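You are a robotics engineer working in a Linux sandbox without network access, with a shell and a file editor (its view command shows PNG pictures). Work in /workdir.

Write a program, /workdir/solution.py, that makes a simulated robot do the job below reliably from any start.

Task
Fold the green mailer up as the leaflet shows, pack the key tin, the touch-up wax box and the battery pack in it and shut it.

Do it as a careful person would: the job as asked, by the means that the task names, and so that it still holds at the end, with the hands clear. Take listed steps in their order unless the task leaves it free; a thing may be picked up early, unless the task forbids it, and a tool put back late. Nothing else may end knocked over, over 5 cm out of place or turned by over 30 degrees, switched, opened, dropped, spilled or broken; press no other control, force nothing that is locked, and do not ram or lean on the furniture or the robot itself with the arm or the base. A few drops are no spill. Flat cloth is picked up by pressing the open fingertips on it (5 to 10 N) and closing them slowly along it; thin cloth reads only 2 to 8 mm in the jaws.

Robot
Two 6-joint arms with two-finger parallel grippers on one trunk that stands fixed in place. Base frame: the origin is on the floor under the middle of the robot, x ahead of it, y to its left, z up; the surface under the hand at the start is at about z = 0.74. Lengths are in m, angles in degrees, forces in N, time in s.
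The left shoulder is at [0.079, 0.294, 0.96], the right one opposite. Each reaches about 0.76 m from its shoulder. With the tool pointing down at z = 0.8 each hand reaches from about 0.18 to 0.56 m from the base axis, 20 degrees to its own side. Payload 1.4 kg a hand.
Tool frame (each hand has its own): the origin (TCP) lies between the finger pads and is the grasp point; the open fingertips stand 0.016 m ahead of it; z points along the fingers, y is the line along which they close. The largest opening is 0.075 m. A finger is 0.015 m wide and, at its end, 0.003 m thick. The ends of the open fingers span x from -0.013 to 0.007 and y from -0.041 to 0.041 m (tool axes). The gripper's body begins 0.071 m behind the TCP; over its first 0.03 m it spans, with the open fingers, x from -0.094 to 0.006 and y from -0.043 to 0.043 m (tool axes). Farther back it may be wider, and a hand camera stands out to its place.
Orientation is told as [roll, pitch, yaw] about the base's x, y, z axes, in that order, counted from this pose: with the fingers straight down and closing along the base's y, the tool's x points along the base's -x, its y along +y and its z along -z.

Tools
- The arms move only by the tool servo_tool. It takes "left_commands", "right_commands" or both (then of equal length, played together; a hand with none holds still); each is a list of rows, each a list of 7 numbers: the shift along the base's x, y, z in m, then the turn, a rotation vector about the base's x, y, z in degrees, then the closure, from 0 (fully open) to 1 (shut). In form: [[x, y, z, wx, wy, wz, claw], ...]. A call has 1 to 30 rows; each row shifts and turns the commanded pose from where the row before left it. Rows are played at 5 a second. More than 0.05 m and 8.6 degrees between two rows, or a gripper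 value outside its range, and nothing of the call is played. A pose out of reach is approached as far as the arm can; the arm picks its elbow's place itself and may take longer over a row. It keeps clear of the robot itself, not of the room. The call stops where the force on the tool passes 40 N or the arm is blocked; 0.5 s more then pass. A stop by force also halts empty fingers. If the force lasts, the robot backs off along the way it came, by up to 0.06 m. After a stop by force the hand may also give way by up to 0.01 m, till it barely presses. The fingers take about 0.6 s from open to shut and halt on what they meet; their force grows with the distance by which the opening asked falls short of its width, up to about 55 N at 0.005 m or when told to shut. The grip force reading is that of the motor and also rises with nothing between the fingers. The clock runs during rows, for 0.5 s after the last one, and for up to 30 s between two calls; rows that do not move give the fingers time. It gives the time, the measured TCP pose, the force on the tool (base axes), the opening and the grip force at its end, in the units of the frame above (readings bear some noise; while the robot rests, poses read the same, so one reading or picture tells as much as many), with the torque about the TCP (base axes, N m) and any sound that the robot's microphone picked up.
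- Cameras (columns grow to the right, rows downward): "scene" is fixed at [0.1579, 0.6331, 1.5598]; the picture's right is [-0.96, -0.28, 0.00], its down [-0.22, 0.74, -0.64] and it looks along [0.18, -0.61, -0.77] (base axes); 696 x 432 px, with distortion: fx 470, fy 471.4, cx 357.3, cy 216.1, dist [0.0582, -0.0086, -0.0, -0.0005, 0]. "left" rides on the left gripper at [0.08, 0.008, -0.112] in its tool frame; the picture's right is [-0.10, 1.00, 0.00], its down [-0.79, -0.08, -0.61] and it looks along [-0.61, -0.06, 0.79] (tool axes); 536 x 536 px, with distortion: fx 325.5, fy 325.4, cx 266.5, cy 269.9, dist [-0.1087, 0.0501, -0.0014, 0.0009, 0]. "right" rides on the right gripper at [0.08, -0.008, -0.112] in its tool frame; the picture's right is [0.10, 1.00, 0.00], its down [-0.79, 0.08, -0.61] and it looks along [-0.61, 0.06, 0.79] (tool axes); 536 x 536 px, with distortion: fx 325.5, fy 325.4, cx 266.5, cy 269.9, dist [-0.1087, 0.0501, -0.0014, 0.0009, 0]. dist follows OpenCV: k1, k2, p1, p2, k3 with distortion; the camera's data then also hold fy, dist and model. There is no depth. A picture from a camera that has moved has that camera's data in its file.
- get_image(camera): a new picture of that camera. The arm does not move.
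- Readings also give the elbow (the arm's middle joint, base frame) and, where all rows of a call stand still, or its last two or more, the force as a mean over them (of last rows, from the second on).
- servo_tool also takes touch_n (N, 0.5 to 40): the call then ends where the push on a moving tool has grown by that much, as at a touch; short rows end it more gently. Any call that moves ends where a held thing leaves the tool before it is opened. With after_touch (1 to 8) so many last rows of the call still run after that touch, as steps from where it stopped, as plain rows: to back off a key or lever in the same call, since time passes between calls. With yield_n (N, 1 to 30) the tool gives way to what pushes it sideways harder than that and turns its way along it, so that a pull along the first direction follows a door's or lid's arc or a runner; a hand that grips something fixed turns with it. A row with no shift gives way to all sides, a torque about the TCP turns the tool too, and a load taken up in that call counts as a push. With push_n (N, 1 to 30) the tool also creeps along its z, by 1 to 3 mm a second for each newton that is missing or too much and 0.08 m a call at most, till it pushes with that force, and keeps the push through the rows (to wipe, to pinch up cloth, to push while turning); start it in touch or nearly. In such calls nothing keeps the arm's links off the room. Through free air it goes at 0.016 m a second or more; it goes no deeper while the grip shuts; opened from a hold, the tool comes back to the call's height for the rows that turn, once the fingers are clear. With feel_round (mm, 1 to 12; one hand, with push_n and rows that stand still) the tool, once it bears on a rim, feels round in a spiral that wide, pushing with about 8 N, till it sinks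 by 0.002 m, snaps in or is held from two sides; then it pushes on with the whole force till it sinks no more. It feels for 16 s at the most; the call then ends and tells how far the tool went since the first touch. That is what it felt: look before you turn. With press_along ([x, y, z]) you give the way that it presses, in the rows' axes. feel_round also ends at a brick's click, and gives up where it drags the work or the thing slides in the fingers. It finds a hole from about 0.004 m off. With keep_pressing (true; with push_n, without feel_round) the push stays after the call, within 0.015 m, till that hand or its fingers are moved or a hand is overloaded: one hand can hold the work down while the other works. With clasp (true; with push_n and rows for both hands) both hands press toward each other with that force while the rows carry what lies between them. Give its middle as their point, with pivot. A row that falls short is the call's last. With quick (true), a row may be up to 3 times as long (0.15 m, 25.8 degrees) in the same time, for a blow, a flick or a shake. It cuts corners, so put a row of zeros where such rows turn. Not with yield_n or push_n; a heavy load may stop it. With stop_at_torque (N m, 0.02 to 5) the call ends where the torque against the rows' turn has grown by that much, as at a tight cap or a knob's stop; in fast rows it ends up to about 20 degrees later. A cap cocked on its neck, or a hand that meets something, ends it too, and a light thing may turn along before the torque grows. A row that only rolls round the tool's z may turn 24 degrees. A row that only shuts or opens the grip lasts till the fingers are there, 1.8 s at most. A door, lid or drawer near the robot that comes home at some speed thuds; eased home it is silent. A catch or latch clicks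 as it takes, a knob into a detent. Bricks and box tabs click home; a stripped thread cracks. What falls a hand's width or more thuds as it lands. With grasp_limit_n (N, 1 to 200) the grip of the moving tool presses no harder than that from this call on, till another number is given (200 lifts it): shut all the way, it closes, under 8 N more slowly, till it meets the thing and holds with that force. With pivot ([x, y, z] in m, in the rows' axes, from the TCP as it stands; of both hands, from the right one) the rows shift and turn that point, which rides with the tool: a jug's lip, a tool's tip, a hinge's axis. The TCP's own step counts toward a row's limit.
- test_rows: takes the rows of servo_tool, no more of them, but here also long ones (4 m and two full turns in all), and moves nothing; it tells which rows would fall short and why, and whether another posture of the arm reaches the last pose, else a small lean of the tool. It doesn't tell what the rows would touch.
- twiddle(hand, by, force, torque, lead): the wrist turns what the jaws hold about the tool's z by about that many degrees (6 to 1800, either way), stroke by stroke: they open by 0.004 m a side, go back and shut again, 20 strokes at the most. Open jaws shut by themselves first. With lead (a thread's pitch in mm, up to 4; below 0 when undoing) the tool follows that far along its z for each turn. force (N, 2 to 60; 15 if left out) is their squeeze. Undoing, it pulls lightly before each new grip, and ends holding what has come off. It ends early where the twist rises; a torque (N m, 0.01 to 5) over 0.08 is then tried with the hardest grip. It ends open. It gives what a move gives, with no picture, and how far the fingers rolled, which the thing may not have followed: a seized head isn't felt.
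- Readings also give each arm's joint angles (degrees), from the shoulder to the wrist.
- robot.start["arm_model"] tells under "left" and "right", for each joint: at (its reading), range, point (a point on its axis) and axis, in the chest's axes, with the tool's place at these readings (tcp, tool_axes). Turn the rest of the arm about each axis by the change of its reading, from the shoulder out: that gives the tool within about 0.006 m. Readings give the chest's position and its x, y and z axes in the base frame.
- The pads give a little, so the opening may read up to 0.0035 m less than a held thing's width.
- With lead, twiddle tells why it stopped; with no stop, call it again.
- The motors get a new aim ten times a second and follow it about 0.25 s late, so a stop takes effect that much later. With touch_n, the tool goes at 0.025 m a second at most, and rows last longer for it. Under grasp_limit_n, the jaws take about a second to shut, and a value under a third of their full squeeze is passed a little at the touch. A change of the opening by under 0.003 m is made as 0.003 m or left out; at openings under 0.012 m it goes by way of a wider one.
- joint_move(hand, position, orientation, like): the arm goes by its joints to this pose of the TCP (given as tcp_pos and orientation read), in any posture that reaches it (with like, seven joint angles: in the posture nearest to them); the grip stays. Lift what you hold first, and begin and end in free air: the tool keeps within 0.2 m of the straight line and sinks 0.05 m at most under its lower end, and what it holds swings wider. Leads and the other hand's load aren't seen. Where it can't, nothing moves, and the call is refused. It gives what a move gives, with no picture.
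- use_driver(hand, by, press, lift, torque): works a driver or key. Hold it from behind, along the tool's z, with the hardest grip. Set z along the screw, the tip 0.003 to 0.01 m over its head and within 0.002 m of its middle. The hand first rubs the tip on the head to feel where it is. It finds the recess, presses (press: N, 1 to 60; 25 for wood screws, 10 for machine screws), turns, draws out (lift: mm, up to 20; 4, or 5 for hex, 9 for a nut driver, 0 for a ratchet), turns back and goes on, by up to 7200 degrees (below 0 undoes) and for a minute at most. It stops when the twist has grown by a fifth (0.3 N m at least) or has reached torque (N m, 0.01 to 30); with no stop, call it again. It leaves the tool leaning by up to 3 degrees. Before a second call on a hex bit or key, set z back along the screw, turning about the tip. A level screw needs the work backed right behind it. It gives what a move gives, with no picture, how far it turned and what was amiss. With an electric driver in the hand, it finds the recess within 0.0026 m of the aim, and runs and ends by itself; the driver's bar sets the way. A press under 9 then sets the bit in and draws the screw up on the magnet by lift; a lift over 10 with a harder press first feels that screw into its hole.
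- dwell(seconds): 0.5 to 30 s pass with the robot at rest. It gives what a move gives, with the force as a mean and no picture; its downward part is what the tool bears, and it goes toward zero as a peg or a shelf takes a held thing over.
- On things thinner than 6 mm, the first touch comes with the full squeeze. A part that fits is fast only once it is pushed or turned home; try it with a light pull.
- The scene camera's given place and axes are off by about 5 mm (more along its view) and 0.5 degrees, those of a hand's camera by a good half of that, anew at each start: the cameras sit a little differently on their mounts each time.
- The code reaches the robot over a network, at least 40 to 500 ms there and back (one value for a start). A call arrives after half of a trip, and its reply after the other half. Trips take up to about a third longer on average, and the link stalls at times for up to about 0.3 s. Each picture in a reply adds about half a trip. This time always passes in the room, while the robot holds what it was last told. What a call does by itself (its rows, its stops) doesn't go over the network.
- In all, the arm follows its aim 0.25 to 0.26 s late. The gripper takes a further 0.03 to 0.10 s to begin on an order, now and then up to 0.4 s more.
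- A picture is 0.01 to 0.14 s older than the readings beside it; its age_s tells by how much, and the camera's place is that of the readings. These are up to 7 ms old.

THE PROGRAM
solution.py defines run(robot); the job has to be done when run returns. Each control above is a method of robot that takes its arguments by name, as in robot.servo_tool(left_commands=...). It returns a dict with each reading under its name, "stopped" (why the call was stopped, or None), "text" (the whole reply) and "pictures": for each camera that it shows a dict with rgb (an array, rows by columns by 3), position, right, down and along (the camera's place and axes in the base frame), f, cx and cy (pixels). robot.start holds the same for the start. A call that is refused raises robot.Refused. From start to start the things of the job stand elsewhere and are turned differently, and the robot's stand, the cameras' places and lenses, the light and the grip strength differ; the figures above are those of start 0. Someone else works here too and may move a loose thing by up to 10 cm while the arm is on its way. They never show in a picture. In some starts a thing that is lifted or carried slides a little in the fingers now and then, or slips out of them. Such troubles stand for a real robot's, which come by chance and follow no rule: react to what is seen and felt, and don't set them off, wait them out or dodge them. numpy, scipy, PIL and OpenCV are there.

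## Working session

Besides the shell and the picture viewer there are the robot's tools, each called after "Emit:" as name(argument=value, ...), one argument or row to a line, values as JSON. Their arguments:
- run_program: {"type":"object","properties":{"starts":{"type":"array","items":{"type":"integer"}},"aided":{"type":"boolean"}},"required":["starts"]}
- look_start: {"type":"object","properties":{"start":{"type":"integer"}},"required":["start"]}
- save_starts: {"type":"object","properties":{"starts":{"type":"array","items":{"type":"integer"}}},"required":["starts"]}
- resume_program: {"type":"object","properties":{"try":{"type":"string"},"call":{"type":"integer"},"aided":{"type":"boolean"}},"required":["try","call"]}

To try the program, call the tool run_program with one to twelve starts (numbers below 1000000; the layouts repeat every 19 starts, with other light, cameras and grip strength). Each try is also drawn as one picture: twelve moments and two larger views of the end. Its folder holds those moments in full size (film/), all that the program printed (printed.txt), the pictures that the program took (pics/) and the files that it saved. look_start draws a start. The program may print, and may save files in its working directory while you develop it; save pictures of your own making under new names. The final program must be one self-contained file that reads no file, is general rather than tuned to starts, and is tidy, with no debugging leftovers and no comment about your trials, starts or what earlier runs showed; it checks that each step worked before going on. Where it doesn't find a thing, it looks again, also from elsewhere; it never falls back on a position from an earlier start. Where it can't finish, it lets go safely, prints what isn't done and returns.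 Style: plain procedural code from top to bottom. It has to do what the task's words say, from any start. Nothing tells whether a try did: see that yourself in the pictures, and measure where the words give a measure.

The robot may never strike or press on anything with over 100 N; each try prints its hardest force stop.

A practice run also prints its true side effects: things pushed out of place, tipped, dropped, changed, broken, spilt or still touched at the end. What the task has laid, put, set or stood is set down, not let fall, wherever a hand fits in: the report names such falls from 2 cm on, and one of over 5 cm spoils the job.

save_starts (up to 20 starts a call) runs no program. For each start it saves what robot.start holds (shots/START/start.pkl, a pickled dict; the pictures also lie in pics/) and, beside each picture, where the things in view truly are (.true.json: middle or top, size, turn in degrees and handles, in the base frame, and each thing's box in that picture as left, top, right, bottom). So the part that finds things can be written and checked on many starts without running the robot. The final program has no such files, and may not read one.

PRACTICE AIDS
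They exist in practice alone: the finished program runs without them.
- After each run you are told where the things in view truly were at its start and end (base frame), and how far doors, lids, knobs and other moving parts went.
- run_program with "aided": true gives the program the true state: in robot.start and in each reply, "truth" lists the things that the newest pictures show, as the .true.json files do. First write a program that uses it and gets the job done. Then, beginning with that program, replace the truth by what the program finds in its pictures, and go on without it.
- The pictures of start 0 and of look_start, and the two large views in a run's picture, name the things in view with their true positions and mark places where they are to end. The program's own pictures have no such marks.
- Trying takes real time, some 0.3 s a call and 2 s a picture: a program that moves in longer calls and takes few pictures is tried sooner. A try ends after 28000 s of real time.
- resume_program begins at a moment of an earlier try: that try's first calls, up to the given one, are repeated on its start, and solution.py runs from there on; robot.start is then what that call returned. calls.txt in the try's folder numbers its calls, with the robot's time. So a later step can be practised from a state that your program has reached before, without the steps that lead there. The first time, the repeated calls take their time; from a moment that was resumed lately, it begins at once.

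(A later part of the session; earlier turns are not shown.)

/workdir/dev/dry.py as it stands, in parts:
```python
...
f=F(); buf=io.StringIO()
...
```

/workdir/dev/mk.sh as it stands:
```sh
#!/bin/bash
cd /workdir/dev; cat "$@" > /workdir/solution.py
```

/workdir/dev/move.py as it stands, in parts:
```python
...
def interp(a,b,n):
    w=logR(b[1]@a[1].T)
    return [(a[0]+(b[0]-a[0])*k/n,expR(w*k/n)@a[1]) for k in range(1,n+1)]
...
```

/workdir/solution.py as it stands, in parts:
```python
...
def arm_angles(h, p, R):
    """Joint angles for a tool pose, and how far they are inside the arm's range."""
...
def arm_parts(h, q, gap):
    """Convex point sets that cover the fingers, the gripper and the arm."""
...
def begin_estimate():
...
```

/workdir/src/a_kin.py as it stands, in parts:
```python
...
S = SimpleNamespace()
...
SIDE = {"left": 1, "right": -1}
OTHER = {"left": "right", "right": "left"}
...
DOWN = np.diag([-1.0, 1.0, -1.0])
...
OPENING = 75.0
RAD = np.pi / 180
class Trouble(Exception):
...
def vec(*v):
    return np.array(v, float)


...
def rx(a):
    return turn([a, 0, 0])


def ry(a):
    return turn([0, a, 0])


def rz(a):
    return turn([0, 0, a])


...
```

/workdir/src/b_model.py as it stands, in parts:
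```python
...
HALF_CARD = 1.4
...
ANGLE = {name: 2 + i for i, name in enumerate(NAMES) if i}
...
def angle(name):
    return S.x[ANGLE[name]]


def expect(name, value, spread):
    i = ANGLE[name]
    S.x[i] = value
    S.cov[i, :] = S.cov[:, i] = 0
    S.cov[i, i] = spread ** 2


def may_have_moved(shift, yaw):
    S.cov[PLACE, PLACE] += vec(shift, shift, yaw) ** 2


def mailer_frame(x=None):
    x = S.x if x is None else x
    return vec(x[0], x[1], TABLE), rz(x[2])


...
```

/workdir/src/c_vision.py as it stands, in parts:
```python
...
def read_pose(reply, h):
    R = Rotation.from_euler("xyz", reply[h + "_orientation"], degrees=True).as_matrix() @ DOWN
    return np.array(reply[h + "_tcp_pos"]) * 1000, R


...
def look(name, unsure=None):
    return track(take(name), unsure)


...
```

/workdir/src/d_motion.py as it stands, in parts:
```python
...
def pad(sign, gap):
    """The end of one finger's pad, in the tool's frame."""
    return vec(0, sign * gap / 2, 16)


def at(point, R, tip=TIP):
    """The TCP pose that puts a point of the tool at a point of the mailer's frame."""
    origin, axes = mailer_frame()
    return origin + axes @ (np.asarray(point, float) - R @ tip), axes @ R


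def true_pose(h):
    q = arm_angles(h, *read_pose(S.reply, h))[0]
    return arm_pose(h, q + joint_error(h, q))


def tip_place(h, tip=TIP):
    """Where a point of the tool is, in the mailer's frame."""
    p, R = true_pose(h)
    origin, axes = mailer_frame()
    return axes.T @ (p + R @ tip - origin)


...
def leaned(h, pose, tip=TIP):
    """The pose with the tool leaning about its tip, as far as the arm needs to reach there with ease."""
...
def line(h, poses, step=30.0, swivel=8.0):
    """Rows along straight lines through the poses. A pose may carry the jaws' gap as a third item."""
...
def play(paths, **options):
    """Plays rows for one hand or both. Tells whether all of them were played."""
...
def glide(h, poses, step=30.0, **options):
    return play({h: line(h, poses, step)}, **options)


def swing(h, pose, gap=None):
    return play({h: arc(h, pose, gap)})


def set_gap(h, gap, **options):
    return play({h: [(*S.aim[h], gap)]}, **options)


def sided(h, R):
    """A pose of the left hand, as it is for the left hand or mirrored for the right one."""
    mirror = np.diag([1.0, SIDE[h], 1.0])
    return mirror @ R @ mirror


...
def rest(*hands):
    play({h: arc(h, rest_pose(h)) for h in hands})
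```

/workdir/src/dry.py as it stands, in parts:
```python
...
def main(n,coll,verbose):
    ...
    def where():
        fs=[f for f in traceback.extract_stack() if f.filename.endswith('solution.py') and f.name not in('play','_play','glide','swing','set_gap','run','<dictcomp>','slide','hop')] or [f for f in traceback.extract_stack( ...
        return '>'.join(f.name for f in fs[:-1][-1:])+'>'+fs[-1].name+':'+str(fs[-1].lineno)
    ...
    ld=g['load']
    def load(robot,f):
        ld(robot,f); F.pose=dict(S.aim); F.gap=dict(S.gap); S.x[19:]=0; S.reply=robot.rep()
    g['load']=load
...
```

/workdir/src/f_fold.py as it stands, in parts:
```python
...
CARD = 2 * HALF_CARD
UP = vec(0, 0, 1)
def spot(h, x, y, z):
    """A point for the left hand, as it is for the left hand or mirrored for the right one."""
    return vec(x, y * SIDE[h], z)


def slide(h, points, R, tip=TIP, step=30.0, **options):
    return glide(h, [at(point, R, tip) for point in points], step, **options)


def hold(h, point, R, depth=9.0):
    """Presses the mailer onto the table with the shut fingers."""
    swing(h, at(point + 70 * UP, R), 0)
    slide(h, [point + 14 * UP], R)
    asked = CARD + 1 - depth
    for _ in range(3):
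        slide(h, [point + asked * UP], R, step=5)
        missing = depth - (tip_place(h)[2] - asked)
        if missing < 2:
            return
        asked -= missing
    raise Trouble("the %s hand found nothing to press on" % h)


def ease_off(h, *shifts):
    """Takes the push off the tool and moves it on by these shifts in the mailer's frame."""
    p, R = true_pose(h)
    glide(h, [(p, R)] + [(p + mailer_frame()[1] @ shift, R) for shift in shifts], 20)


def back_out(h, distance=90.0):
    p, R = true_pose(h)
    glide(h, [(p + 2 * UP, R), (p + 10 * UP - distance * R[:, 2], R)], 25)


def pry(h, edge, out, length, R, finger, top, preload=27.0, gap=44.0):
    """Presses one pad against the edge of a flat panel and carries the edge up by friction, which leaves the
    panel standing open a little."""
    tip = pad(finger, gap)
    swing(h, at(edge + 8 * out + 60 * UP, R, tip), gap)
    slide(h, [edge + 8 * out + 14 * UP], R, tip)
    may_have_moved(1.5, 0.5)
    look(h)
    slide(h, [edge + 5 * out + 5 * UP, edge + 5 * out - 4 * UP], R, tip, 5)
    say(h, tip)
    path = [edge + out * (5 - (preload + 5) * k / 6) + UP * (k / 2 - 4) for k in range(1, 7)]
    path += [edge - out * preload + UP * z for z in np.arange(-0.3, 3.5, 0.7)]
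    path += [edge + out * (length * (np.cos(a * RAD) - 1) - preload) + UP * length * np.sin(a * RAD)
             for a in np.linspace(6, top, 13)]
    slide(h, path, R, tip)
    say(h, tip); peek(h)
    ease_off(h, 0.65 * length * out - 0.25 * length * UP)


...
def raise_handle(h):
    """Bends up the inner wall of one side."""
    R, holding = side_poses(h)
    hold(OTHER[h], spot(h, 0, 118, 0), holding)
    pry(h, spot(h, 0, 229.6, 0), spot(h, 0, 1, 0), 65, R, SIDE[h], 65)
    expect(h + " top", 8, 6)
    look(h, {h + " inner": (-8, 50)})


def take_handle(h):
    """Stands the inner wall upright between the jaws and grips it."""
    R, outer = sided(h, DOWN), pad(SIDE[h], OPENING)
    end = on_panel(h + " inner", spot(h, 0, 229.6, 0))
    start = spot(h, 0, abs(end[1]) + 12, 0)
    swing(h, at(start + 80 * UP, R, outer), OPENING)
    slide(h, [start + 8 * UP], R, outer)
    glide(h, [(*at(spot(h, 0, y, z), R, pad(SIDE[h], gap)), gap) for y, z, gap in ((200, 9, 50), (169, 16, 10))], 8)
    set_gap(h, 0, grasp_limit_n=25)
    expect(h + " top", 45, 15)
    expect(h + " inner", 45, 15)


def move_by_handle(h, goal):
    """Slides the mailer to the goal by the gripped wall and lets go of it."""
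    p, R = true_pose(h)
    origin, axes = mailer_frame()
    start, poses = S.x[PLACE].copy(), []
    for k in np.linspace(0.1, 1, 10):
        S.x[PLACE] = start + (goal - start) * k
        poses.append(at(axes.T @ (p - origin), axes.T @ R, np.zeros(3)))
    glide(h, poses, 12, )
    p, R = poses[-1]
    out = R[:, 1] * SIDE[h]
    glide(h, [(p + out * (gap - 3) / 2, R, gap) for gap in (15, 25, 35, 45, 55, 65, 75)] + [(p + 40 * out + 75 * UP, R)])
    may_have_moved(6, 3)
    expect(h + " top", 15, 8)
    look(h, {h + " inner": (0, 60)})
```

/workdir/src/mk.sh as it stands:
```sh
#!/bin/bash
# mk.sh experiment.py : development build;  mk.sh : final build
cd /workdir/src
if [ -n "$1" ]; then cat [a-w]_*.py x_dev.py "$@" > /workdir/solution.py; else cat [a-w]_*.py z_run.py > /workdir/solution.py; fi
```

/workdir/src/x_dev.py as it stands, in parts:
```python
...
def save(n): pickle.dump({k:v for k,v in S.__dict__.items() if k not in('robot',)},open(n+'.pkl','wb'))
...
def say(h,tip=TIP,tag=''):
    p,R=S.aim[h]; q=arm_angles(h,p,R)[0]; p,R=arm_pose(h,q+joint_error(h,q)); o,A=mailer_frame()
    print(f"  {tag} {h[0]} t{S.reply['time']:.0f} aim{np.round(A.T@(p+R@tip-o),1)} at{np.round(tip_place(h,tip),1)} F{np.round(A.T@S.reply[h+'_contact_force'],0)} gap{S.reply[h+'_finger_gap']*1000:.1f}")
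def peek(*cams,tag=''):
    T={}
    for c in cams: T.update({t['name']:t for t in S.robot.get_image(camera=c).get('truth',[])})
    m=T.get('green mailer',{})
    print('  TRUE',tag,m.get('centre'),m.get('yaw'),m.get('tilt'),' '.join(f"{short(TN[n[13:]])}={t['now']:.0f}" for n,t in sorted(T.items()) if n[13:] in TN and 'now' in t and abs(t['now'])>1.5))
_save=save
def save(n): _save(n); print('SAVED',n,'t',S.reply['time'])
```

View /workdir/v/a.png

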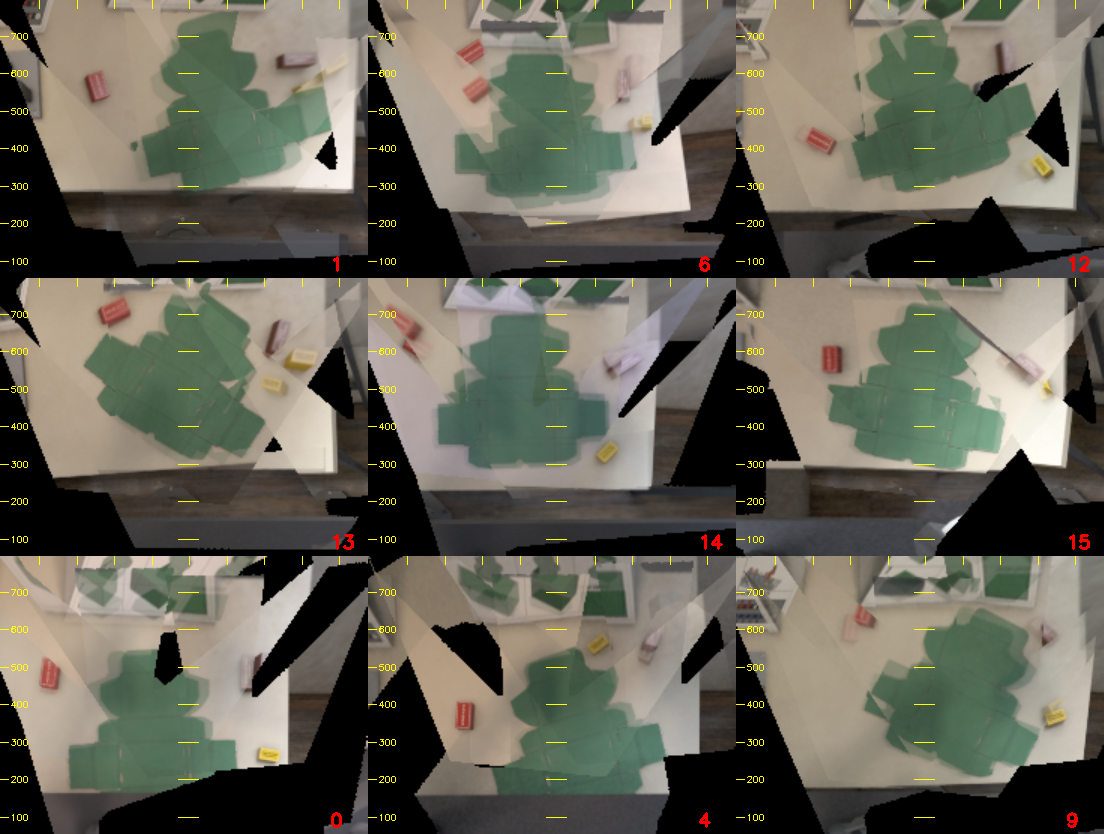

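```bash
cd /workdir/src; python3 - <<'E'
s=open('f_fold.py').read()
a=s.index('def hold('); b=s.index('def ease_off(')
s=s[:a]+'''def hold(h, point, R, force=22.0):
    """Presses the mailer onto the table with the shut fingers."""
    R = mailer_frame()[1].T @ leaned(h, at(point, R))[1]
    swing(h, at(point + 70 * UP, R), 0)
    slide(h, [point + 14 * UP], R)
    asked = CARD - 0.25 * force
    for _ in range(4):
        slide(h, [point + asked * UP], R, step=5)
        push, depth = S.reply[h + "_contact_force"][2], tip_place(h)[2] - asked
        say(h)
        if (push > force - 3 and depth > 0.25 * force) or depth > 0.8 * force:
            return
        asked -= np.clip((force - push) / 2.2, 2, 7)
    if depth < 5:
        raise Trouble("the %s hand found nothing to press on" % h)


'''+s[b:]
s=s.replace("preload=27.0","preload=25.0")
s=s.replace('''    ease_off(h, 0.65 * length * out - 0.25 * length * UP)
''','''    ease_off(h, 0.6 * length * out - 0.1 * length * UP, 0.6 * length * out + 30 * UP)
    may_have_moved(5, 2)
''')
s=s.replace('''    expect(h + " top", 8, 6)
    look(h, {h + " inner": (-8, 50)})''','''    expect(h + " inner", 0, 4)
    look(h, {h + " top": (-3, 50)})''')
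s=s.replace("glide(h, poses, 12, )","glide(h, poses, 12)")
a=s.index('    p, R = poses[-1]')
s=s[:a]+'''

def drop_handle(h):
    p, R = true_pose(h)
    out = R[:, 1] * SIDE[h]
    glide(h, [(p + out * (gap - 3) / 2, R, gap) for gap in (15, 30, 45, 60, 75)] + [(p + 40 * out + 75 * UP, R)])
    may_have_moved(10, 3)
    expect(h + " top", 12, 6)
    look(h, {h + " inner": (0, 60)})


def raise_wing(h):
    hold(OTHER[h], spot(h, 190, -40, 0), sided(h, ry(-20) @ rx(20) @ DOWN))
    pry(h, spot(h, 191, 141.1, 0), spot(h, 0, 1, 0), 54, sided(h, rx(-10) @ DOWN), SIDE[h], 54)
    look(h, {h + " wing": (-3, 50)})
    back_out(OTHER[h])


def behind_back(h, angle, radius, y, away=0.0):
    """A point behind the back wall and the lid, when they stand at this angle."""
    c, s = np.cos(angle * RAD), np.sin(angle * RAD)
    return spot(h, 59 + radius * c + away * s, y, HALF_CARD + radius * s - away * c)


def raise_lid(h):
    """Gets a finger under the wing and swings the lid and the back wall up."""
    hold(OTHER[h], spot(h, -20, -20, 0), sided(OTHER[h], ry(-15) @ rx(-15) @ rz(-90) @ DOWN), 16)
    R = sided(h, rx(-54) @ DOWN)
    swing(h, at(spot(h, 180, 165, 70), R), 0)
    slide(h, [spot(h, 180, 165, 14)], R)
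    look(h)
    slide(h, [spot(h, 180, 150, 5), spot(h, 180, 110, 5)], R, step=8)
    say(h); peek(h)
    for k in range(3):
        slide(h, [behind_back(h, a, 118, 106, 3) for a in np.arange(9, 36, 6) + 33 * k], R)
        say(h); peek(h, 'scene')
    slide(h, [behind_back(h, 70, 118, 112, 3), behind_back(h, 50, 118, 125, 3), behind_back(h, 50, 118, 180, 3)], R, step=20)
    may_have_moved(5, 2)
    expect("lid", 0, 4)
    expect(h + " wing", 20, 8)
    look(h, {"back": (0, 100)})
    back_out(OTHER[h])


def overfold_back(h, most):
    R = sided(h, rx(-54) @ DOWN)
    start = angle("back") - 10
    swing(h, at(behind_back(h, start, 118, 190, 3) + 40 * UP, R), 0)
    slide(h, [behind_back(h, start, 118, 180, 3), behind_back(h, start, 118, 110, 3)], R, step=20)
    slide(h, [behind_back(h, a, 112, 108, 3) for a in np.linspace(start, 100, 8)], R)
    say(h); peek(h, 'scene')
    for way in (((104, 85, 85, 50), (110, 60, 60, 45)), ((122, 58, 55, 38), (135, 58, 50, 30)), ((148, 58, 50, 22), (most, 58, 50, 15))):
        glide(h, [at(behind_back(h, a, radius, y, 5), sided(h, rx(-roll) @ DOWN)) for a, radius, y, roll in way], 8)
        say(h); peek(h, 'scene')
    glide(h, [at(behind_back(h, a, radius, 60, 5), sided(h, rx(-roll) @ DOWN)) for a, radius, roll in ((135, 58, 30), (105, 60, 45), (75, 65, 54))], 15)
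    slide(h, [behind_back(h, 70, 80, 200, 5)], R)
    may_have_moved(4, 2)
    expect("lid", 0, 5)
    look(h, {"back": (40, 110)})
'''
open('f_fold.py','w').write(s)
E
cat > e4.py <<'E'
def run(robot):
    load(robot,'020_start3/cal')
    h='right'; o='left'
    raise_handle(h)
    take_handle(h); say(h); peek(h)
    back_out(o); rest(o)
    move_by_handle(h,vec(300,0,3)); drop_handle(h)
    save('a')
    raise_wing(o); save('b')
    raise_lid(o); rest(o); save('c')
E
cat > dry_hooks.py <<'E'
def _after(fn,f):
    old=globals()[fn]
    def new(*a,**k):
        r=old(*a,**k); f(*a); return r
    globals()[fn]=new
def _set(**k):
    for n,v in k.items(): S.x[ANGLE[n.replace('_',' ')]]=v
_after('raise_handle',lambda h:_set(**{h+'_top':20}))
_after('raise_wing',lambda h:_set(**{h+'_wing':18}))
_after('raise_lid',lambda h:_set(back=52))
_after('overfold_back',lambda *a:_set(back=83))
E
./mk.sh e4.py; python3 dry.py 3 -c
```

```text
3 dry ok 82 44
   raise_handle>hold:737 l.body/table:11
   raise_handle>pry:772 l.body~r.f+:31
   pry>ease_off:750 l.body~r.f+:31
   >back_out:755 l.body~r.body:31
   raise_lid>hold:737 r.wrist/plate:13
   >raise_lid:845 l.body/table:20
```

```bash
cd /workdir/src; sed -i 's/spot(h, -20, -20, 0), sided(OTHER\[h\], ry(-15)/spot(h, -24, -20, 0), sided(OTHER[h], ry(-9)/' f_fold.py; ./mk.sh e4.py; python3 dry.py 3 -c
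```

```text
3 dry ok 82 44
   raise_handle>hold:737 l.body/table:11
   raise_handle>pry:772 l.body~r.f+:31
   pry>ease_off:750 l.body~r.f+:31
   >back_out:755 l.body~r.body:31
   >raise_lid:845 l.body/table:20
```

Emit:
resume_program(
  try="020_start3",
  call=31,
  aided=true,
)

```text
start 3: the program ran to its end; ended at 133 s after 58 calls; force stops 0; side effects: none; picture: runs/026_start3/film.png
truly, at the start (base frame, m): green mailer middle [0.325, -0.006, 0.741], turned -79.0 degrees; key tin middle [0.537, 0.262, 0.748], turned -125.0 degrees; green mailer inside top [0.329, -0.005, 0.743], turned -79.0 degrees; touch-up wax box middle [0.478, -0.2, 0.748], turned 99.0 degrees; battery pack middle [0.559, -0.153, 0.749], turned -157.0 degrees; green mailer left back ear middle [0.39, 0.13, 0.741], turned to 0.0 degrees (shut 90.0, open 0.0); green mailer left wall top middle [0.294, 0.156, 0.741], turned to 0.0 degrees (shut 90.0, open 0.0); green mailer left inner wall middle [0.287, 0.19, 0.741], turned to 0.0 degrees (shut 90.0, open 0.0); green mailer left outer wall middle [0.3, 0.122, 0.741], turned to -0.0 degrees (shut 90.0, open 0.0); green mailer left lid wing middle [0.481, 0.136, 0.741], turned to 0.0 degrees (shut 90.0, open 0.0); green mailer left front ear middle [0.215, 0.096, 0.741], turned to -0.0 degrees (shut 90.0, open 0.0); green mailer back wall middle [0.414, 0.011, 0.741], turned to -0.0 degrees (shut 90.0, open 0.0); green mailer lid middle [0.501, 0.028, 0.741], turned to -0.0 degrees (shut 90.0, open 0.0); green mailer front wall middle [0.236, -0.023, 0.741], turned to 0.0 degrees (shut 90.0, open 0.0); green mailer tuck flap middle [0.585, 0.044, 0.741], turned to -0.0 degrees (shut 90.0, open 0.0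); green mailer right back ear middle [0.435, -0.108, 0.741], turned to 0.0 degrees (shut 90.0, open 0.0)
truly, at the end (base frame, m): green mailer middle [0.298, 0.015, 0.742], turned -86.0 degrees; key tin middle [0.537, 0.262, 0.748], turned -125.0 degrees; green mailer inside top [0.302, 0.015, 0.743], turned -86.0 degrees; touch-up wax box middle [0.478, -0.2, 0.748], turned 99.0 degrees; battery pack middle [0.559, -0.153, 0.749], turned -157.0 degrees; green mailer front wall middle [0.208, 0.008, 0.742], turned to 0.2 degrees (shut 90.0, open 0.0); green mailer right front ear middle [0.217, -0.112, 0.742], turned to 0.0 degrees (shut 90.0, open 0.0); green mailer right outer wall middle [0.307, -0.115, 0.742], turned to 0.6 degrees (shut 90.0, open 0.0); green mailer right wall top middle [0.309, -0.15, 0.742], turned to 4.2 degrees (shut 90.0, open 0.0); green mailer right inner wall middle [0.311, -0.173, 0.766], turned to 44.0 degrees (shut 90.0, open 0.0); green mailer back wall middle [0.388, 0.021, 0.741], turned to -0.0 degrees (shut 90.0, open 0.0); green mailer right back ear middle [0.395, -0.1, 0.742], turned to 0.1 degrees (shut 90.0, open 0.0); green mailer left front ear middle [0.201, 0.129, 0.742], turned to 0.0 degrees (shut 90.0, open 0.0); green mailer left outer wall middle [0.289, 0.144, 0.742], turned to 0.0 degrees (shut 90.0, open 0.0); green mailer left back ear middle [0.378, 0.142, 0.742], turned to 0.0 degrees (shut 90.0, open 0.0); green mailer left wall top middle [0.286, 0.179, 0.742], turned to 0.0 degrees (shut 90.0, open 0.0)
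truly, parts that move: green mailer left back ear turns from 90 (shut) to 0 (open) degrees: 0 at the start, 0 to 0 on the way, 0 at the end; green mailer left wall top turns from 90 (shut) to 0 (open) degrees: 0 at the start, 0 to 0 on the way, 0 at the end; green mailer left inner wall turns from 90 (shut) to 0 (open) degrees: 0 at the start, 0 to 0 on the way, 0 at the end; green mailer left outer wall turns from 90 (shut) to 0 (open) degrees: -0 at the start, -0 to -0 on the way, 0 at the end; green mailer left lid wing turns from 90 (shut) to 0 (open) degrees: 0 at the start, 0 to 59.3 on the way, 29.4 at the end; green mailer left front ear turns from 90 (shut) to 0 (open) degrees: -0 at the start, -0 to -0 on the way, 0 at the end; green mailer back wall turns from 90 (shut) to 0 (open) degrees: -0 at the start, -0 to 10.6 on the way, -0 at the end; green mailer lid turns from 90 (shut) to 0 (open) degrees: -0 at the start, -0 to 4.2 on the way, 4.2 at the end
   l t50 aim[   0.  -118.    -2.7] at[   1.9 -124.4    7.4] F[-2.  1.  7.] gap0.0
   l t52 aim[   0.  -118.    -9.7] at[   1.9 -128.8    6.3] F[-2.  3. 10.] gap0.0
   l t53 aim[   0.  -118.   -15.3] at[   2.7 -133.9    6. ] F[-2.  5. 11.] gap0.0
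 #1 r t56 48/90 d[ 5.1  2.2 -0.2] box[325. -13.  10.] T[325 -7 11] 
   r t58 aim[  -0.  -234.6   -4. ] at[   0.7 -234.2   -1. ] F[-3. -0.  8.] gap44.0
   r t64 aim[  -0.  -167.1   58.9] at[   1.2 -185.1   59.3] F[ 2. -5.  5.] gap44.3
  TRUE  [0.325, -0.007, 0.741] -79.0 0 Rinn=62 Rtop=11
 #2 r t66 64/92 d[-0.3 -0.2  1.2] box[327. -12.  10.] T[325 -7 11] Rtop=30/2 Rinn=1/28
 !! 71.8 None {'left_mean force': [-1.3, 1.69, 9.2], 'right_mean force': [0.53, -1.16, -0.03]}
   r t72 aim[  -0. -164.   16.] at[  -1.2 -166.5   15.1] F[-3. -1. -1.] gap2.5
  TRUE  [0.324, -0.007, 0.741] -79.0 0 Rinn=75 Rtop=16
 #3 r t82 83/109 d[ 1.1 -8.7 -0.8] box[297.   8.   3.] T[297 14 4] Rtop=13/4 Rinn=37/44
SAVED a t 82.5
   r t89 aim[190.  -40.   -2.7] at[190.  -38.5   4.7] F[-3. -2. 12.] gap0.0
   r t90 aim[190.  -40.   -7.2] at[189.4 -38.2   3.5] F[-1. -4. 17.] gap0.0
   r t90 aim[190.  -40.   -9.5] at[189.1 -38.5   2.5] F[-8. -7. 21.] gap0.0
 #4 l t94 51/69 d[-2.8  3.   1.1] box[300.   7.   3.] T[297 15 4] 
   l t96 aim[191.  146.1  -4. ] at[190.5 147.3   0.2] F[-0. -0.  6.] gap44.3
   l t102 aim[191.   93.8  43.7] at[190.4 114.3  45.9] F[-8.  8.  5.] gap45.0
  TRUE  [0.298, 0.015, 0.742] -86.0 0 Lwin=57 Rtop=4
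 #5 l t104 64/79 d[-0.1 -0.5 -1.2] box[301.   6.   3.] T[298 15 4] Lwin=27 Rtop=13/4
SAVED b t 106.1
   r t112 aim[-24.  -20.   -1.2] at[-24.9 -21.5   5. ] F[-6. -5. 20.] gap0.0
 #6 l t115 51/83 d[ 1.7 -0.2  1.7] box[301.   6.   3.] T[298 15 4] Rtop=13/4 Rinn=37/44
   l t118 aim[180.1 110.    5.1] at[177.8 110.9   3.5] F[ 5.  2. -3.] gap0.0
  TRUE  [0.298, 0.015, 0.741] -86.0 0 Lwin=32 Rinn=44 Rtop=4
   l t120 aim[159.6 106.   63.2] at[162.  108.6  57.3] F[ 7.  2. -4.] gap0.0
  TRUE  [0.298, 0.015, 0.741] -86.0 0 back=10 Lwin=59 lid=4 Rinn=44 Rtop=4
   l t122 aim[109.8 106.  108. ] at[109.6 107.2 104.2] F[ 5.  1. -2.] gap0.0
  TRUE  [0.298, 0.015, 0.741] -86.0 0 Lwin=29 Rinn=44 Rtop=4
   l t125 aim[ 43.5 106.  118.4] at[ 43.  106.5 117.3] F[ 5.  1. -0.] gap0.0
  TRUE  [0.298, 0.015, 0.741] -86.0 0 Rinn=44 Rtop=4
 #7 l t128 122/208 d[ 1.8 -0.6  1.3] box[300.   7.   3.] T[298 15 4] back=0 Lwin=21/29 Rtop=13/4 Rinn=37/44
SAVED c t 132.7
```

```bash
cd /workdir/src; cat > t4.py <<'E'
import runpy,numpy as np
g=runpy.run_path('/workdir/solution.py')['run'].__globals__; globals().update(g); begin_estimate()
for place in ((280,0,0),(310,60,3),(375,0,20)):
  S.x[:3]=place
  for flip,yaw in ((0,0),(0,15),(180,0),(180,-15)):
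    out=[]
    for th in (0,30,60,90,105):
        R=ry(-th)@rx(-54)@ry(yaw)@rz(flip)@DOWN
        p=vec(59,0,1.4)+ry(-th)@(vec(195,87.2,1.4)+rx(36)@vec(0,22,0)-vec(59,0,1.4))
        P=at(p,R); q,sp=arm_angles('left',*P); parts=np.vstack(arm_parts('left',q,10)[2:6])
        out.append(f"q4{q[3]:4.0f} q5{q[4]:4.0f} q6{q[5]:5.0f} sp{sp:4.0f} z{parts[:,2].min()-740:3.0f}"+(f" x{parts[:,0].max():.0f}" if th==0 else ''))
    print(place,flip,yaw,' | '.join(out))
E
python3 t4.py
```

```text
(280, 0, 0) 0 0 q4  31 q5  36 q6   10 sp  34 z 26 x613 | q4  -9 q5  40 q6   10 sp  38 z 79 | q4 -53 q5  45 q6    7 sp  23 z 66 | q4-131 q5  53 q6    0 sp -43 z 35 | q4-180 q5  58 q6   -7 sp -92 z  4
(280, 0, 0) 0 15 q4  79 q5  36 q6   -9 sp   2 z 10 x661 | q4  27 q5  40 q6   -7 sp  38 z 98 | q4 -13 q5  46 q6   -6 sp  38 z103 | q4 -64 q5  57 q6  -10 sp   2 z 71 | q4-138 q5  67 q6  -15 sp -50 z 39
(280, 0, 0) 180 0 q4  12 q5  37 q6 -168 sp -50 z 26 x577 | q4 -31 q5  41 q6 -168 sp -50 z 44 | q4 -87 q5  47 q6 -172 sp -54 z 50 | q4-152 q5  53 q6  180 sp -64 z 43 | q4-170 q5  54 q6  174 sp -82 z 11
(280, 0, 0) 180 -15 q4 -29 q5  44 q6 -146 sp -28 z 10 x541 | q4 -75 q5  50 q6 -150 sp -32 z 21 | q4-128 q5  55 q6 -158 sp -40 z 27 | q4-165 q5  57 q6 -170 sp -77 z  4 | q4-175 q5  56 q6 -176 sp -87 z-29
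(310, 60, 3) 0 0 q4  45 q5  36 q6    0 sp  34 z 26 x627 | q4   2 q5  36 q6    0 sp  34 z 79 | q4 -44 q5  36 q6    0 sp  27 z 66 | q4-126 q5  36 q6   -0 sp -38 z 35 | q4-180 q5  36 q6   -0 sp -92 z  4
(310, 60, 3) 0 15 q4  95 q5  38 q6  -17 sp -20 z 11 x662 | q4  39 q5  39 q6  -17 sp  37 z 98 | q4  -3 q5  40 q6  -16 sp  38 z103 | q4 -56 q5  43 q6  -17 sp   4 z 71 | q4-131 q5  45 q6  -18 sp -43 z 39
(310, 60, 3) 180 0 q4  27 q5  36 q6 -180 sp -62 z 26 x596 | q4 -17 q5  36 q6 -180 sp -62 z 44 | q4 -75 q5  36 q6 -180 sp -62 z 50 | q4-148 q5  36 q6  180 sp -62 z 43 | q4-170 q5  36 q6  180 sp -82 z 11
(310, 60, 3) 180 -15 q4 -17 q5  40 q6 -157 sp -39 z 10 x560 | q4 -66 q5  41 q6 -158 sp -40 z 21 | q4-124 q5  42 q6 -160 sp -42 z 27 | q4-167 q5  43 q6 -163 sp -79 z  3 | q4-179 q5  42 q6 -165 sp -91 z-30
(375, 0, 20) 0 0 q4  10 q5  40 q6   28 sp  38 z 26 x609 | q4 -24 q5  50 q6   25 sp  48 z 79 | q4 -60 q5  63 q6   16 sp  23 z 66 | q4-120 q5  82 q6    0 sp -32 z 35 | q4-157 q5  92 q6  -13 sp -69 z  4
(375, 0, 20) 0 15 q4  52 q5  35 q6    9 sp  28 z 10 x653 | q4  11 q5  45 q6   11 sp  43 z 98 | q4 -24 q5  60 q6    8 sp  37 z103 | q4 -68 q5  83 q6   -2 sp   8 z 71 | q4-111 q5  98 q6  -11 sp -23 z 39
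(375, 0, 20) 180 0 q4 -10 q5  41 q6 -146 sp -28 z 26 x588 | q4 -47 q5  54 q6 -151 sp -33 z 44 | q4 -92 q5  68 q6 -162 sp -44 z 50 | q4-143 q5  82 q6  180 sp -62 z 43 | q4-158 q5  86 q6  168 sp -70 z 11
(375, 0, 20) 180 -15 q4 -43 q5  55 q6 -130 sp -12 z 10 x548 | q4 -80 q5  67 q6 -141 sp -23 z 21 | q4-123 q5  78 q6 -157 sp -39 z 27 | q4-155 q5  83 q6 -178 sp -67 z  5 | q4-163 q5  81 q6  171 sp -75 z-28
```

```bash
cd /workdir/src; grep -n -B1 -A1 " 106.1 s\| 82.5 s" ../runs/026_start3/calls.txt; python3 - <<'E'
s=open('f_fold.py').read()
a=s.index('    slide(h, [spot(h, 180, 150, 5)'); b=s.index('    slide(h, [behind_back(h, 70, 118, 112')
s=s[:a]+'''    slide(h, [spot(h, 180, 150, 4), spot(h, 180, 110, 4)], R, step=8)
    for y,z in ((98,4),(90,4),(82,4),(72,8),(66,18)):
        slide(h, [spot(h, 180, y, z)], R, step=4); say(h); peek(h)
    for k in range(3):
        slide(h, [behind_back(h, a, 105, 72, 3) for a in np.arange(15, 42, 6) + 31 * k], R)
        say(h); peek(h, 'scene')
'''+s[b:]
s=s.replace("behind_back(h, 70, 118, 112, 3), behind_back(h, 50, 118, 125, 3), behind_back(h, 50, 118, 180, 3)","behind_back(h, 75, 105, 80, 3), behind_back(h, 48, 105, 110, 3), behind_back(h, 48, 105, 180, 3)")
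open('f_fold.py','w').write(s)
E
cat > e5.py <<'E'
def run(robot):
    load(robot,'026_start3/b')
    h='right'; o='left'
    raise_lid(o); rest(o); save('c')
    look('scene')
    take_handle(h); say(h); peek(h)
    move_by_handle(h,vec(390,0,0))
    may_have_moved(4,2); look('scene')
    overfold_back(o,163); rest(o); drop_handle(h); rest(h); look('scene'); save('d')
E
./mk.sh e5.py; python3 dry.py 3 -c
```

```text
52-52 80.2 s servo_tool
53:53 82.5 s servo_tool
54-54 82.7 s get_image
--
67-67 104.2 s get_image
68:68 106.1 s servo_tool
69-69 109.2 s servo_tool
3 Trouble("a place is out of the left hand's reach") [('run', 934), ('overfold_back', 862), ('swing', 595), ('arc', 563), ('aim_for', 525)] raise Trouble("a place is out of the %s hand's reach" % h)
   >raise_lid:845 l.body/table:19
   >raise_lid:847 l.body/table:19
```

```bash
cd /workdir/src; python3 - <<'E'
s=open('f_fold.py').read()
a=s.index('def overfold_back')
t=s[a:].replace("R = sided(h, rx(-54) @ DOWN)","R = sided(h, ry(-12) @ rx(-54) @ DOWN)").replace("start, 118, 190","start, 100, 170").replace("start, 118, 180","start, 100, 165").replace("start, 118, 110","start, 100, 100").replace("a, 112, 108, 3","a, 100, 100, 3").replace("sided(h, rx(-roll) @ DOWN)","sided(h, ry(-12) @ rx(-roll) @ DOWN)").replace("+ 40 * UP","+ 20 * UP")
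open('f_fold.py','w').write(s[:a]+t)
s=open('x_dev.py').read()
s=s.replace("_save=save\ndef save(n): _save(n); print('SAVED',n,'t',S.reply['time'])","""_save=save
def save(n): _save(n); print('SAVED',n,'t',S.reply['time'],'call',S.calls)
class Counted:
    def __init__(s,r): s.r=r; s.start=r.start; s.Refused=r.Refused
    def __getattr__(s,k):
        def f(**a): S.calls+=1; return getattr(s.r,k)(**a)
        return f
_begin,_load=begin,load
def begin(robot): _begin(robot); S.robot=Counted(robot); S.calls=0
def load(robot,f,calls=None):
    _load(robot,f); S.robot=Counted(robot)
    if calls: S.calls=calls""")
open('x_dev.py','w').write(s)
s=open('dry.py').read()
s=s.replace("def load(robot,f):\n        ld(robot,f);","def load(robot,f,*a):\n        ld(robot,f,*a);")
open('dry.py','w').write(s)
E
sed -i "s#'026_start3/b')#'026_start3/b',68)#" e5.py; ./mk.sh e5.py; python3 dry.py 3 -c
```

```text
3 dry ok 64 36
   raise_lid>f:929 l.body/table:19
   overfold_back>f:929 l.body/Lwin:-1
   drop_handle>f:929 r.body/Rwin:-1
```

```bash
cd /workdir/src; sed -i "s/not in('play',/not in('f','play',/" dry.py; python3 - <<'E'
s=open('f_fold.py').read()
s=s.replace("R, outer = sided(h, DOWN), pad(SIDE[h], OPENING)","R, outer = sided(h, rx(-25) @ DOWN), pad(SIDE[h], OPENING)")
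s=s.replace("((200, 9, 50), (169, 16, 10))","((202, 9, 50), (178, 15, 10))")
s=s.replace('''    expect(h + " top", 45, 15)
    expect(h + " inner", 45, 15)''','''    expect(h + " top", 20, 12)
    expect(h + " inner", 45, 12)''')
s=s.replace("[(p + 40 * out + 75 * UP, R)]","[(p + 36 * out + 75 * UP, R)]")
open('f_fold.py','w').write(s)
E
./mk.sh e5.py; python3 dry.py 3 -c
```

```text
3 dry ok 64 36
   >raise_lid:845 l.body/table:19
   >raise_lid:847 l.body/table:19
   >overfold_back:867 l.body/Lwin:3
   >overfold_back:869 l.body/Lwin:-1
```

Emit:
resume_program(
  try="026_start3",
  call=68,
  aided=true,
)

```text
start 3: the program ran to its end; ended at 181 s after 60 calls; force stops 0; side effects: none; picture: runs/027_start3/film.png
truly, at the start (base frame, m): green mailer middle [0.325, -0.006, 0.741], turned -79.0 degrees; key tin middle [0.537, 0.262, 0.748], turned -125.0 degrees; green mailer inside top [0.329, -0.005, 0.743], turned -79.0 degrees; touch-up wax box middle [0.478, -0.2, 0.748], turned 99.0 degrees; battery pack middle [0.559, -0.153, 0.749], turned -157.0 degrees; green mailer left back ear middle [0.39, 0.13, 0.741], turned to 0.0 degrees (shut 90.0, open 0.0); green mailer left wall top middle [0.294, 0.156, 0.741], turned to 0.0 degrees (shut 90.0, open 0.0); green mailer left inner wall middle [0.287, 0.19, 0.741], turned to 0.0 degrees (shut 90.0, open 0.0); green mailer left outer wall middle [0.3, 0.122, 0.741], turned to -0.0 degrees (shut 90.0, open 0.0); green mailer left lid wing middle [0.481, 0.136, 0.741], turned to 0.0 degrees (shut 90.0, open 0.0); green mailer left front ear middle [0.215, 0.096, 0.741], turned to -0.0 degrees (shut 90.0, open 0.0); green mailer back wall middle [0.414, 0.011, 0.741], turned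 to -0.0 degrees (shut 90.0, open 0.0); green mailer lid middle [0.501, 0.028, 0.741], turned to -0.0 degrees (shut 90.0, open 0.0); green mailer front wall middle [0.236, -0.023, 0.741], turned to 0.0 degrees (shut 90.0, open 0.0); green mailer tuck flap middle [0.585, 0.044, 0.741], turned to -0.0 degrees (shut 90.0, open 0.0); green mailer right back ear middle [0.435, -0.108, 0.741], turned to 0.0 degrees (shut 90.0, open 0.0)
truly, at the end (base frame, m): green mailer middle [0.379, 0.013, 0.741], turned -88.0 degrees; key tin middle [0.537, 0.262, 0.748], turned -125.0 degrees; green mailer inside top [0.383, 0.013, 0.743], turned -88.0 degrees; touch-up wax box middle [0.478, -0.2, 0.748], turned 99.0 degrees; battery pack middle [0.559, -0.153, 0.749], turned -157.0 degrees; green mailer right inner wall middle [0.387, -0.175, 0.767], turned to 44.1 degrees (shut 90.0, open 0.0); green mailer left inner wall middle [0.37, 0.212, 0.742], turned to -0.0 degrees (shut 90.0, open 0.0); green mailer left wall top middle [0.372, 0.178, 0.742], turned to -0.0 degrees (shut 90.0, open 0.0); green mailer right wall top middle [0.386, -0.152, 0.743], turned to 4.4 degrees (shut 90.0, open 0.0); green mailer left outer wall middle [0.373, 0.143, 0.742], turned to 0.0 degrees (shut 90.0, open 0.0); green mailer right front ear middle [0.295, -0.112, 0.742], turned to 1.2 degrees (shut 90.0, open 0.0); green mailer left front ear middle [0.284, 0.13, 0.742], turned to 0.2 degrees (shut 90.0, open 0.0); green mailer right outer wall middle [0.384, -0.117, 0.742], turned to 0.9 degrees (shut 90.0, open 0.0); green mailer left lid wing middle [0.492, 0.126, 0.848], turned to 28.5 degrees (shut 90.0, open 0.0); green mailer left back ear middle [0.449, 0.137, 0.766], turned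 to 0.0 degrees (shut 90.0, open 0.0); green mailer right back ear middle [0.46, -0.105, 0.766], turned to -1.4 degrees (shut 90.0, open 0.0)
truly, parts that move: green mailer left back ear turns from 90 (shut) to 0 (open) degrees: 0 at the start, 0 to 0 on the way, 0 at the end; green mailer left wall top turns from 90 (shut) to 0 (open) degrees: 0 at the start, 0 to 0 on the way, -0 at the end; green mailer left inner wall turns from 90 (shut) to 0 (open) degrees: 0 at the start, 0 to 0 on the way, -0 at the end; green mailer left outer wall turns from 90 (shut) to 0 (open) degrees: -0 at the start, -0 to 0.2 on the way, 0 at the end; green mailer left lid wing turns from 90 (shut) to 0 (open) degrees: 0 at the start, 0 to 56.7 on the way, 28.5 at the end; green mailer left front ear turns from 90 (shut) to 0 (open) degrees: -0 at the start, -0 to 0.2 on the way, 0.2 at the end; green mailer back wall turns from 90 (shut) to 0 (open) degrees: -0 at the start, -0 to 111.8 on the way, 55.6 at the end; green mailer lid turns from 90 (shut) to 0 (open) degrees: -0 at the start, -5.6 to 4.4 on the way, 0.8 at the end
 0.741] -86.0 0 Lwin=43 Rinn=44 Rtop=4
   l t121 aim[180.1  90.    4.1] at[177.7  92.7   3.6] F[ 6.  5. -2.] gap0.0
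  TRUE  [0.298, 0.015, 0.741] -86.0 0 Lwin=50 Rinn=44 Rtop=4
   l t122 aim[180.   82.    4.1] at[180.1  85.3   2.7] F[0. 3. 1.] gap0.0
  TRUE  [0.299, 0.014, 0.741] -87.0 0 Lwin=53 Rinn=44 Rtop=4
   l t124 aim[180.   72.    8.1] at[182.2  77.5   2.9] F[ 3.  5. -1.] gap0.0
  TRUE  [0.301, 0.013, 0.741] -88.0 0 Lwin=53 Rinn=44 Rtop=4
   l t125 aim[180.   66.   18.1] at[184.2  70.9  10.7] F[ 5.  4. -4.] gap0.0
  TRUE  [0.304, 0.012, 0.741] -90.0 0 back=5 Lwin=54 Rinn=44 Rtop=4
   l t127 aim[142.5  72.   65.2] at[149.8  77.3  55.1] F[ 7.  3. -6.] gap0.0
  TRUE  [0.305, 0.011, 0.742] -91.0 0 back=31 Lwin=50 lid=4 Rtop=4
   l t130 aim[97.8 72.  99.1] at[104.5  78.1  88.8] F[ 7.  3. -3.] gap0.0
  TRUE  [0.307, 0.009, 0.741] -92.0 0 back=71 Lwin=42 lid=4 Rtop=4
   l t132 aim[ 41.9  72.  105.1] at[ 57.2  75.9 100.3] F[ 9.  6. -1.] gap0.0
  TRUE  [0.307, 0.009, 0.741] -92.0 0 back=104 Lwin=30 lid=-2 Rtop=4 flap=-4
 #2 l t136 161/225 d[-27.5  18.9   0.1] box[307.  -0.  -3.] T[307 9 -2] back=47 Lwin=20/28 Rtop=12/4
SAVED c t 140.2 call 98
 #3 s t140 149/239 d[2.2 2.2 0.3] box[309.   2.  -3.] T[307 9 -2] Rtop=12/4 Rinn=37/44
 !! 150.1 None {'left_mean force': [2.14, -0.1, 0.09], 'right_mean force': [0.21, -0.09, 0.27]}
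   r t150 aim[  -0.  -173.5   17.1] at[  -1.9 -171.9   18.4] F[ 1. -1.  0.] gap2.5
  TRUE  [0.306, 0.012, 0.741] -92.0 0 back=45 Rinn=58 Rtop=7
 #4 s t153 104/153 d[-4.1  5.9  0.6] box[386.   6.   1.] T[384 14 1] back=47/43 Rtop=17/7 Rinn=43/56
   l t160 aim[ 44.6 100.1 100.4] at[ 49.2 101.2  97.7] F[ 6.  1. -2.] gap0.0
  TRUE  [0.374, 0.011, 0.747] -86.0 3 back=85 Lwin=35 Rbe=-2 Rfe=2 Rinn=57 Rout=2 Rtop=7
   l t163 aim[43.2 60.  59.5] at[47.9 63.6 59.2] F[-3.  2.  2.] gap0.0
  TRUE  [0.373, 0.005, 0.741] -87.0 0 back=98 Lwin=28 Rinn=61 Rtop=4
   l t166 aim[21.5 50.  46. ] at[32.9 47.7 47.5] F[1. 2. 0.] gap0.0
  TRUE  [0.366, 0.009, 0.742] -85.0 0 back=107 Lwin=28 Rinn=58 Rtop=6
   l t168 aim[ 5.  50.  23.1] at[26.9 49.  33. ] F[ 0. 11. 14.] gap0.0
  TRUE  [0.363, 0.006, 0.741] -84.0 0 back=112 Lwin=54 lid=-6 Rinn=58 Rtop=7
 #5 l t173 155/222 d[ 8.3 -0.3  1. ] box[382.   4.   2.] T[378 13 3] back=56 Lwin=20/28 Rtop=20/7 Rinn=45/57
 #6 r t178 99/188 d[ 3.7  1.9 -1.5] box[380.   3.   1.] T[379 13 2] Rtop=12/4 Rinn=38/44
 #7 s t180 100/151 d[0.1 2.  0.3] box[380.   5.   1.] T[379 13 2] Lwin=22/28 Rtop=12/4 Rinn=38/44
SAVED d t 180.5 call 128
```

```bash
cd /workdir/src; python3 - <<'E'
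s=open('d_motion.py').read()
s=s.replace('''def set_gap(''','''def follow(h, poses, steady=None, most=40.0):
    """Takes a hand through the poses against a load, by adding what it lags behind to each next aim.
    The steady hand keeps its place in the same way."""
    goals = {steady: true_pose(steady)} if steady else {}
    for goals[h] in poses:
        paths = {}
        for hand, (p, R, *gap) in goals.items():
            lag = S.aim[hand][0] - read_pose(S.reply, hand)[0]
            paths[hand] = line(hand, [(p + lag * min(1, most / (np.linalg.norm(lag) + 1e-6)), R, *gap)], 9)
        if not play(paths):
            return False
    return True


def set_gap(''')
open('d_motion.py','w').write(s)
s=open('f_fold.py').read()
a=s.index('def raise_lid')
s=s[:a]+'''def lift_lid(h):
    """Takes the wing by its faces and lifts the lid, so that it stays clear of the table."""
    R = sided(h, rx(-54) @ DOWN)
    swing(h, at(spot(h, 188, 162, 70), R, pad(SIDE[h], 36)), 36)
    slide(h, [spot(h, 188, 162, 14)], R, pad(SIDE[h], 36))
    may_have_moved(1.5, 0.5)
    look(h)
    grip = spot(h, 188, 107.4, 16)
    glide(h, [(*at(spot(h, 188, y, 5), R, pad(SIDE[h], gap)), gap) for y, gap in ((156, 36), (118, 32))]
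          + [(*at(grip, R), 10)], 8)
    set_gap(h, 0, grasp_limit_n=30)
    say(h); peek(h)
    hinge = vec(59, 0, HALF_CARD)
    turned = {a: at(hinge + ry(-a) @ (grip - hinge), ry(-a) @ R) for a in range(6, 61, 6)}
    glide(h, list(turned.values()))
    say(h); peek(h, 'scene')
    glide(h, [turned[a] for a in (48, 36, 24)])
    set_gap(h, 30)
    back_out(h, 60)
    may_have_moved(4, 2)
    expect("lid", 2, 4)
    expect(h + " wing", 20, 8)
    look(h, {"back": (0, 50)})


def sweep_back(h, most, steady=None):
    """Gets a finger behind the lid and pushes the back wall over to this angle."""
    def pose(a, y):
        pitch, roll = np.interp(a, (45, 85), (-12 if steady else 0, 0)), np.interp(a, (85, 140), (54, 15))
        return at(behind_back(h, a, 102, y, 4), sided(h, ry(pitch) @ rx(-roll) @ DOWN))

    start = max(angle("back") - 16, 6)
    p, R = pose(start, 165)
    swing(h, (p + 35 * UP, R), 0)
    glide(h, [pose(start, 165), pose(start, 100), pose(start + 4, 76)], 15)
    say(h); peek(h)
    angles = np.linspace(start + 16, most, int((most - start) / 14))
    for a in angles:
        follow(h, [pose(a, np.interp(a, (85, 125), (72, 20)))], steady)
        say(h); peek('scene')
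    back = 0.62 * most - 28
    rows = {h: line(h, [pose(a, np.interp(a, (85, 125), (72, 20))) for a in np.linspace(most - 10, back, 7)]
                    + [pose(back, 175)], 18)}
    if steady:
        rows[steady] = line(steady, [true_pose(steady)], 3)
    play(rows)
    may_have_moved(5, 2)
    expect("lid", 2, 5)
    expect(h + " wing", 25, 8)
    look(h, {"back": (0, 110)})


def raise_lid(h):
    hold(OTHER[h], spot(h, -35, -20, 0), sided(OTHER[h], ry(-9) @ rx(-15) @ rz(-90) @ DOWN))
    lift_lid(h)
    sweep_back(h, 98)
    back_out(OTHER[h])
'''
s=s.replace("SIDE[h], 54)","SIDE[h], 46)")
open('f_fold.py','w').write(s)
E
cat > e5.py <<'E'
def run(robot):
    load(robot,'026_start3/b',68)
    h='right'; o='left'
    raise_lid(o); rest(o); save('c')
    look('scene')
    take_handle(h); say(h); peek(h)
    move_by_handle(h,vec(390,0,0))
    may_have_moved(4,2); look('scene'); save('c2')
    sweep_back(o,158,h); rest(o); drop_handle(h); rest(h); look('scene'); save('d')
E
sed -i "s/^_after('raise_lid'.*/_after('lift_lid',lambda h:_set(back=22))/; s/^_after('overfold_back'.*/_after('sweep_back',lambda h,m,*a:_set(back=.62*(m-20)))/" dry_hooks.py; ./mk.sh e5.py; python3 dry.py 3 -c
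```

```text
3 dry ok 79 44
   raise_lid>sweep_back:886 l.body/Lwin:2
   sweep_back>follow:607 l.body/Lwin:1
   >sweep_back:886 l.body/Lwin:-1
   >sweep_back:897 l.body/Lwin:8
```

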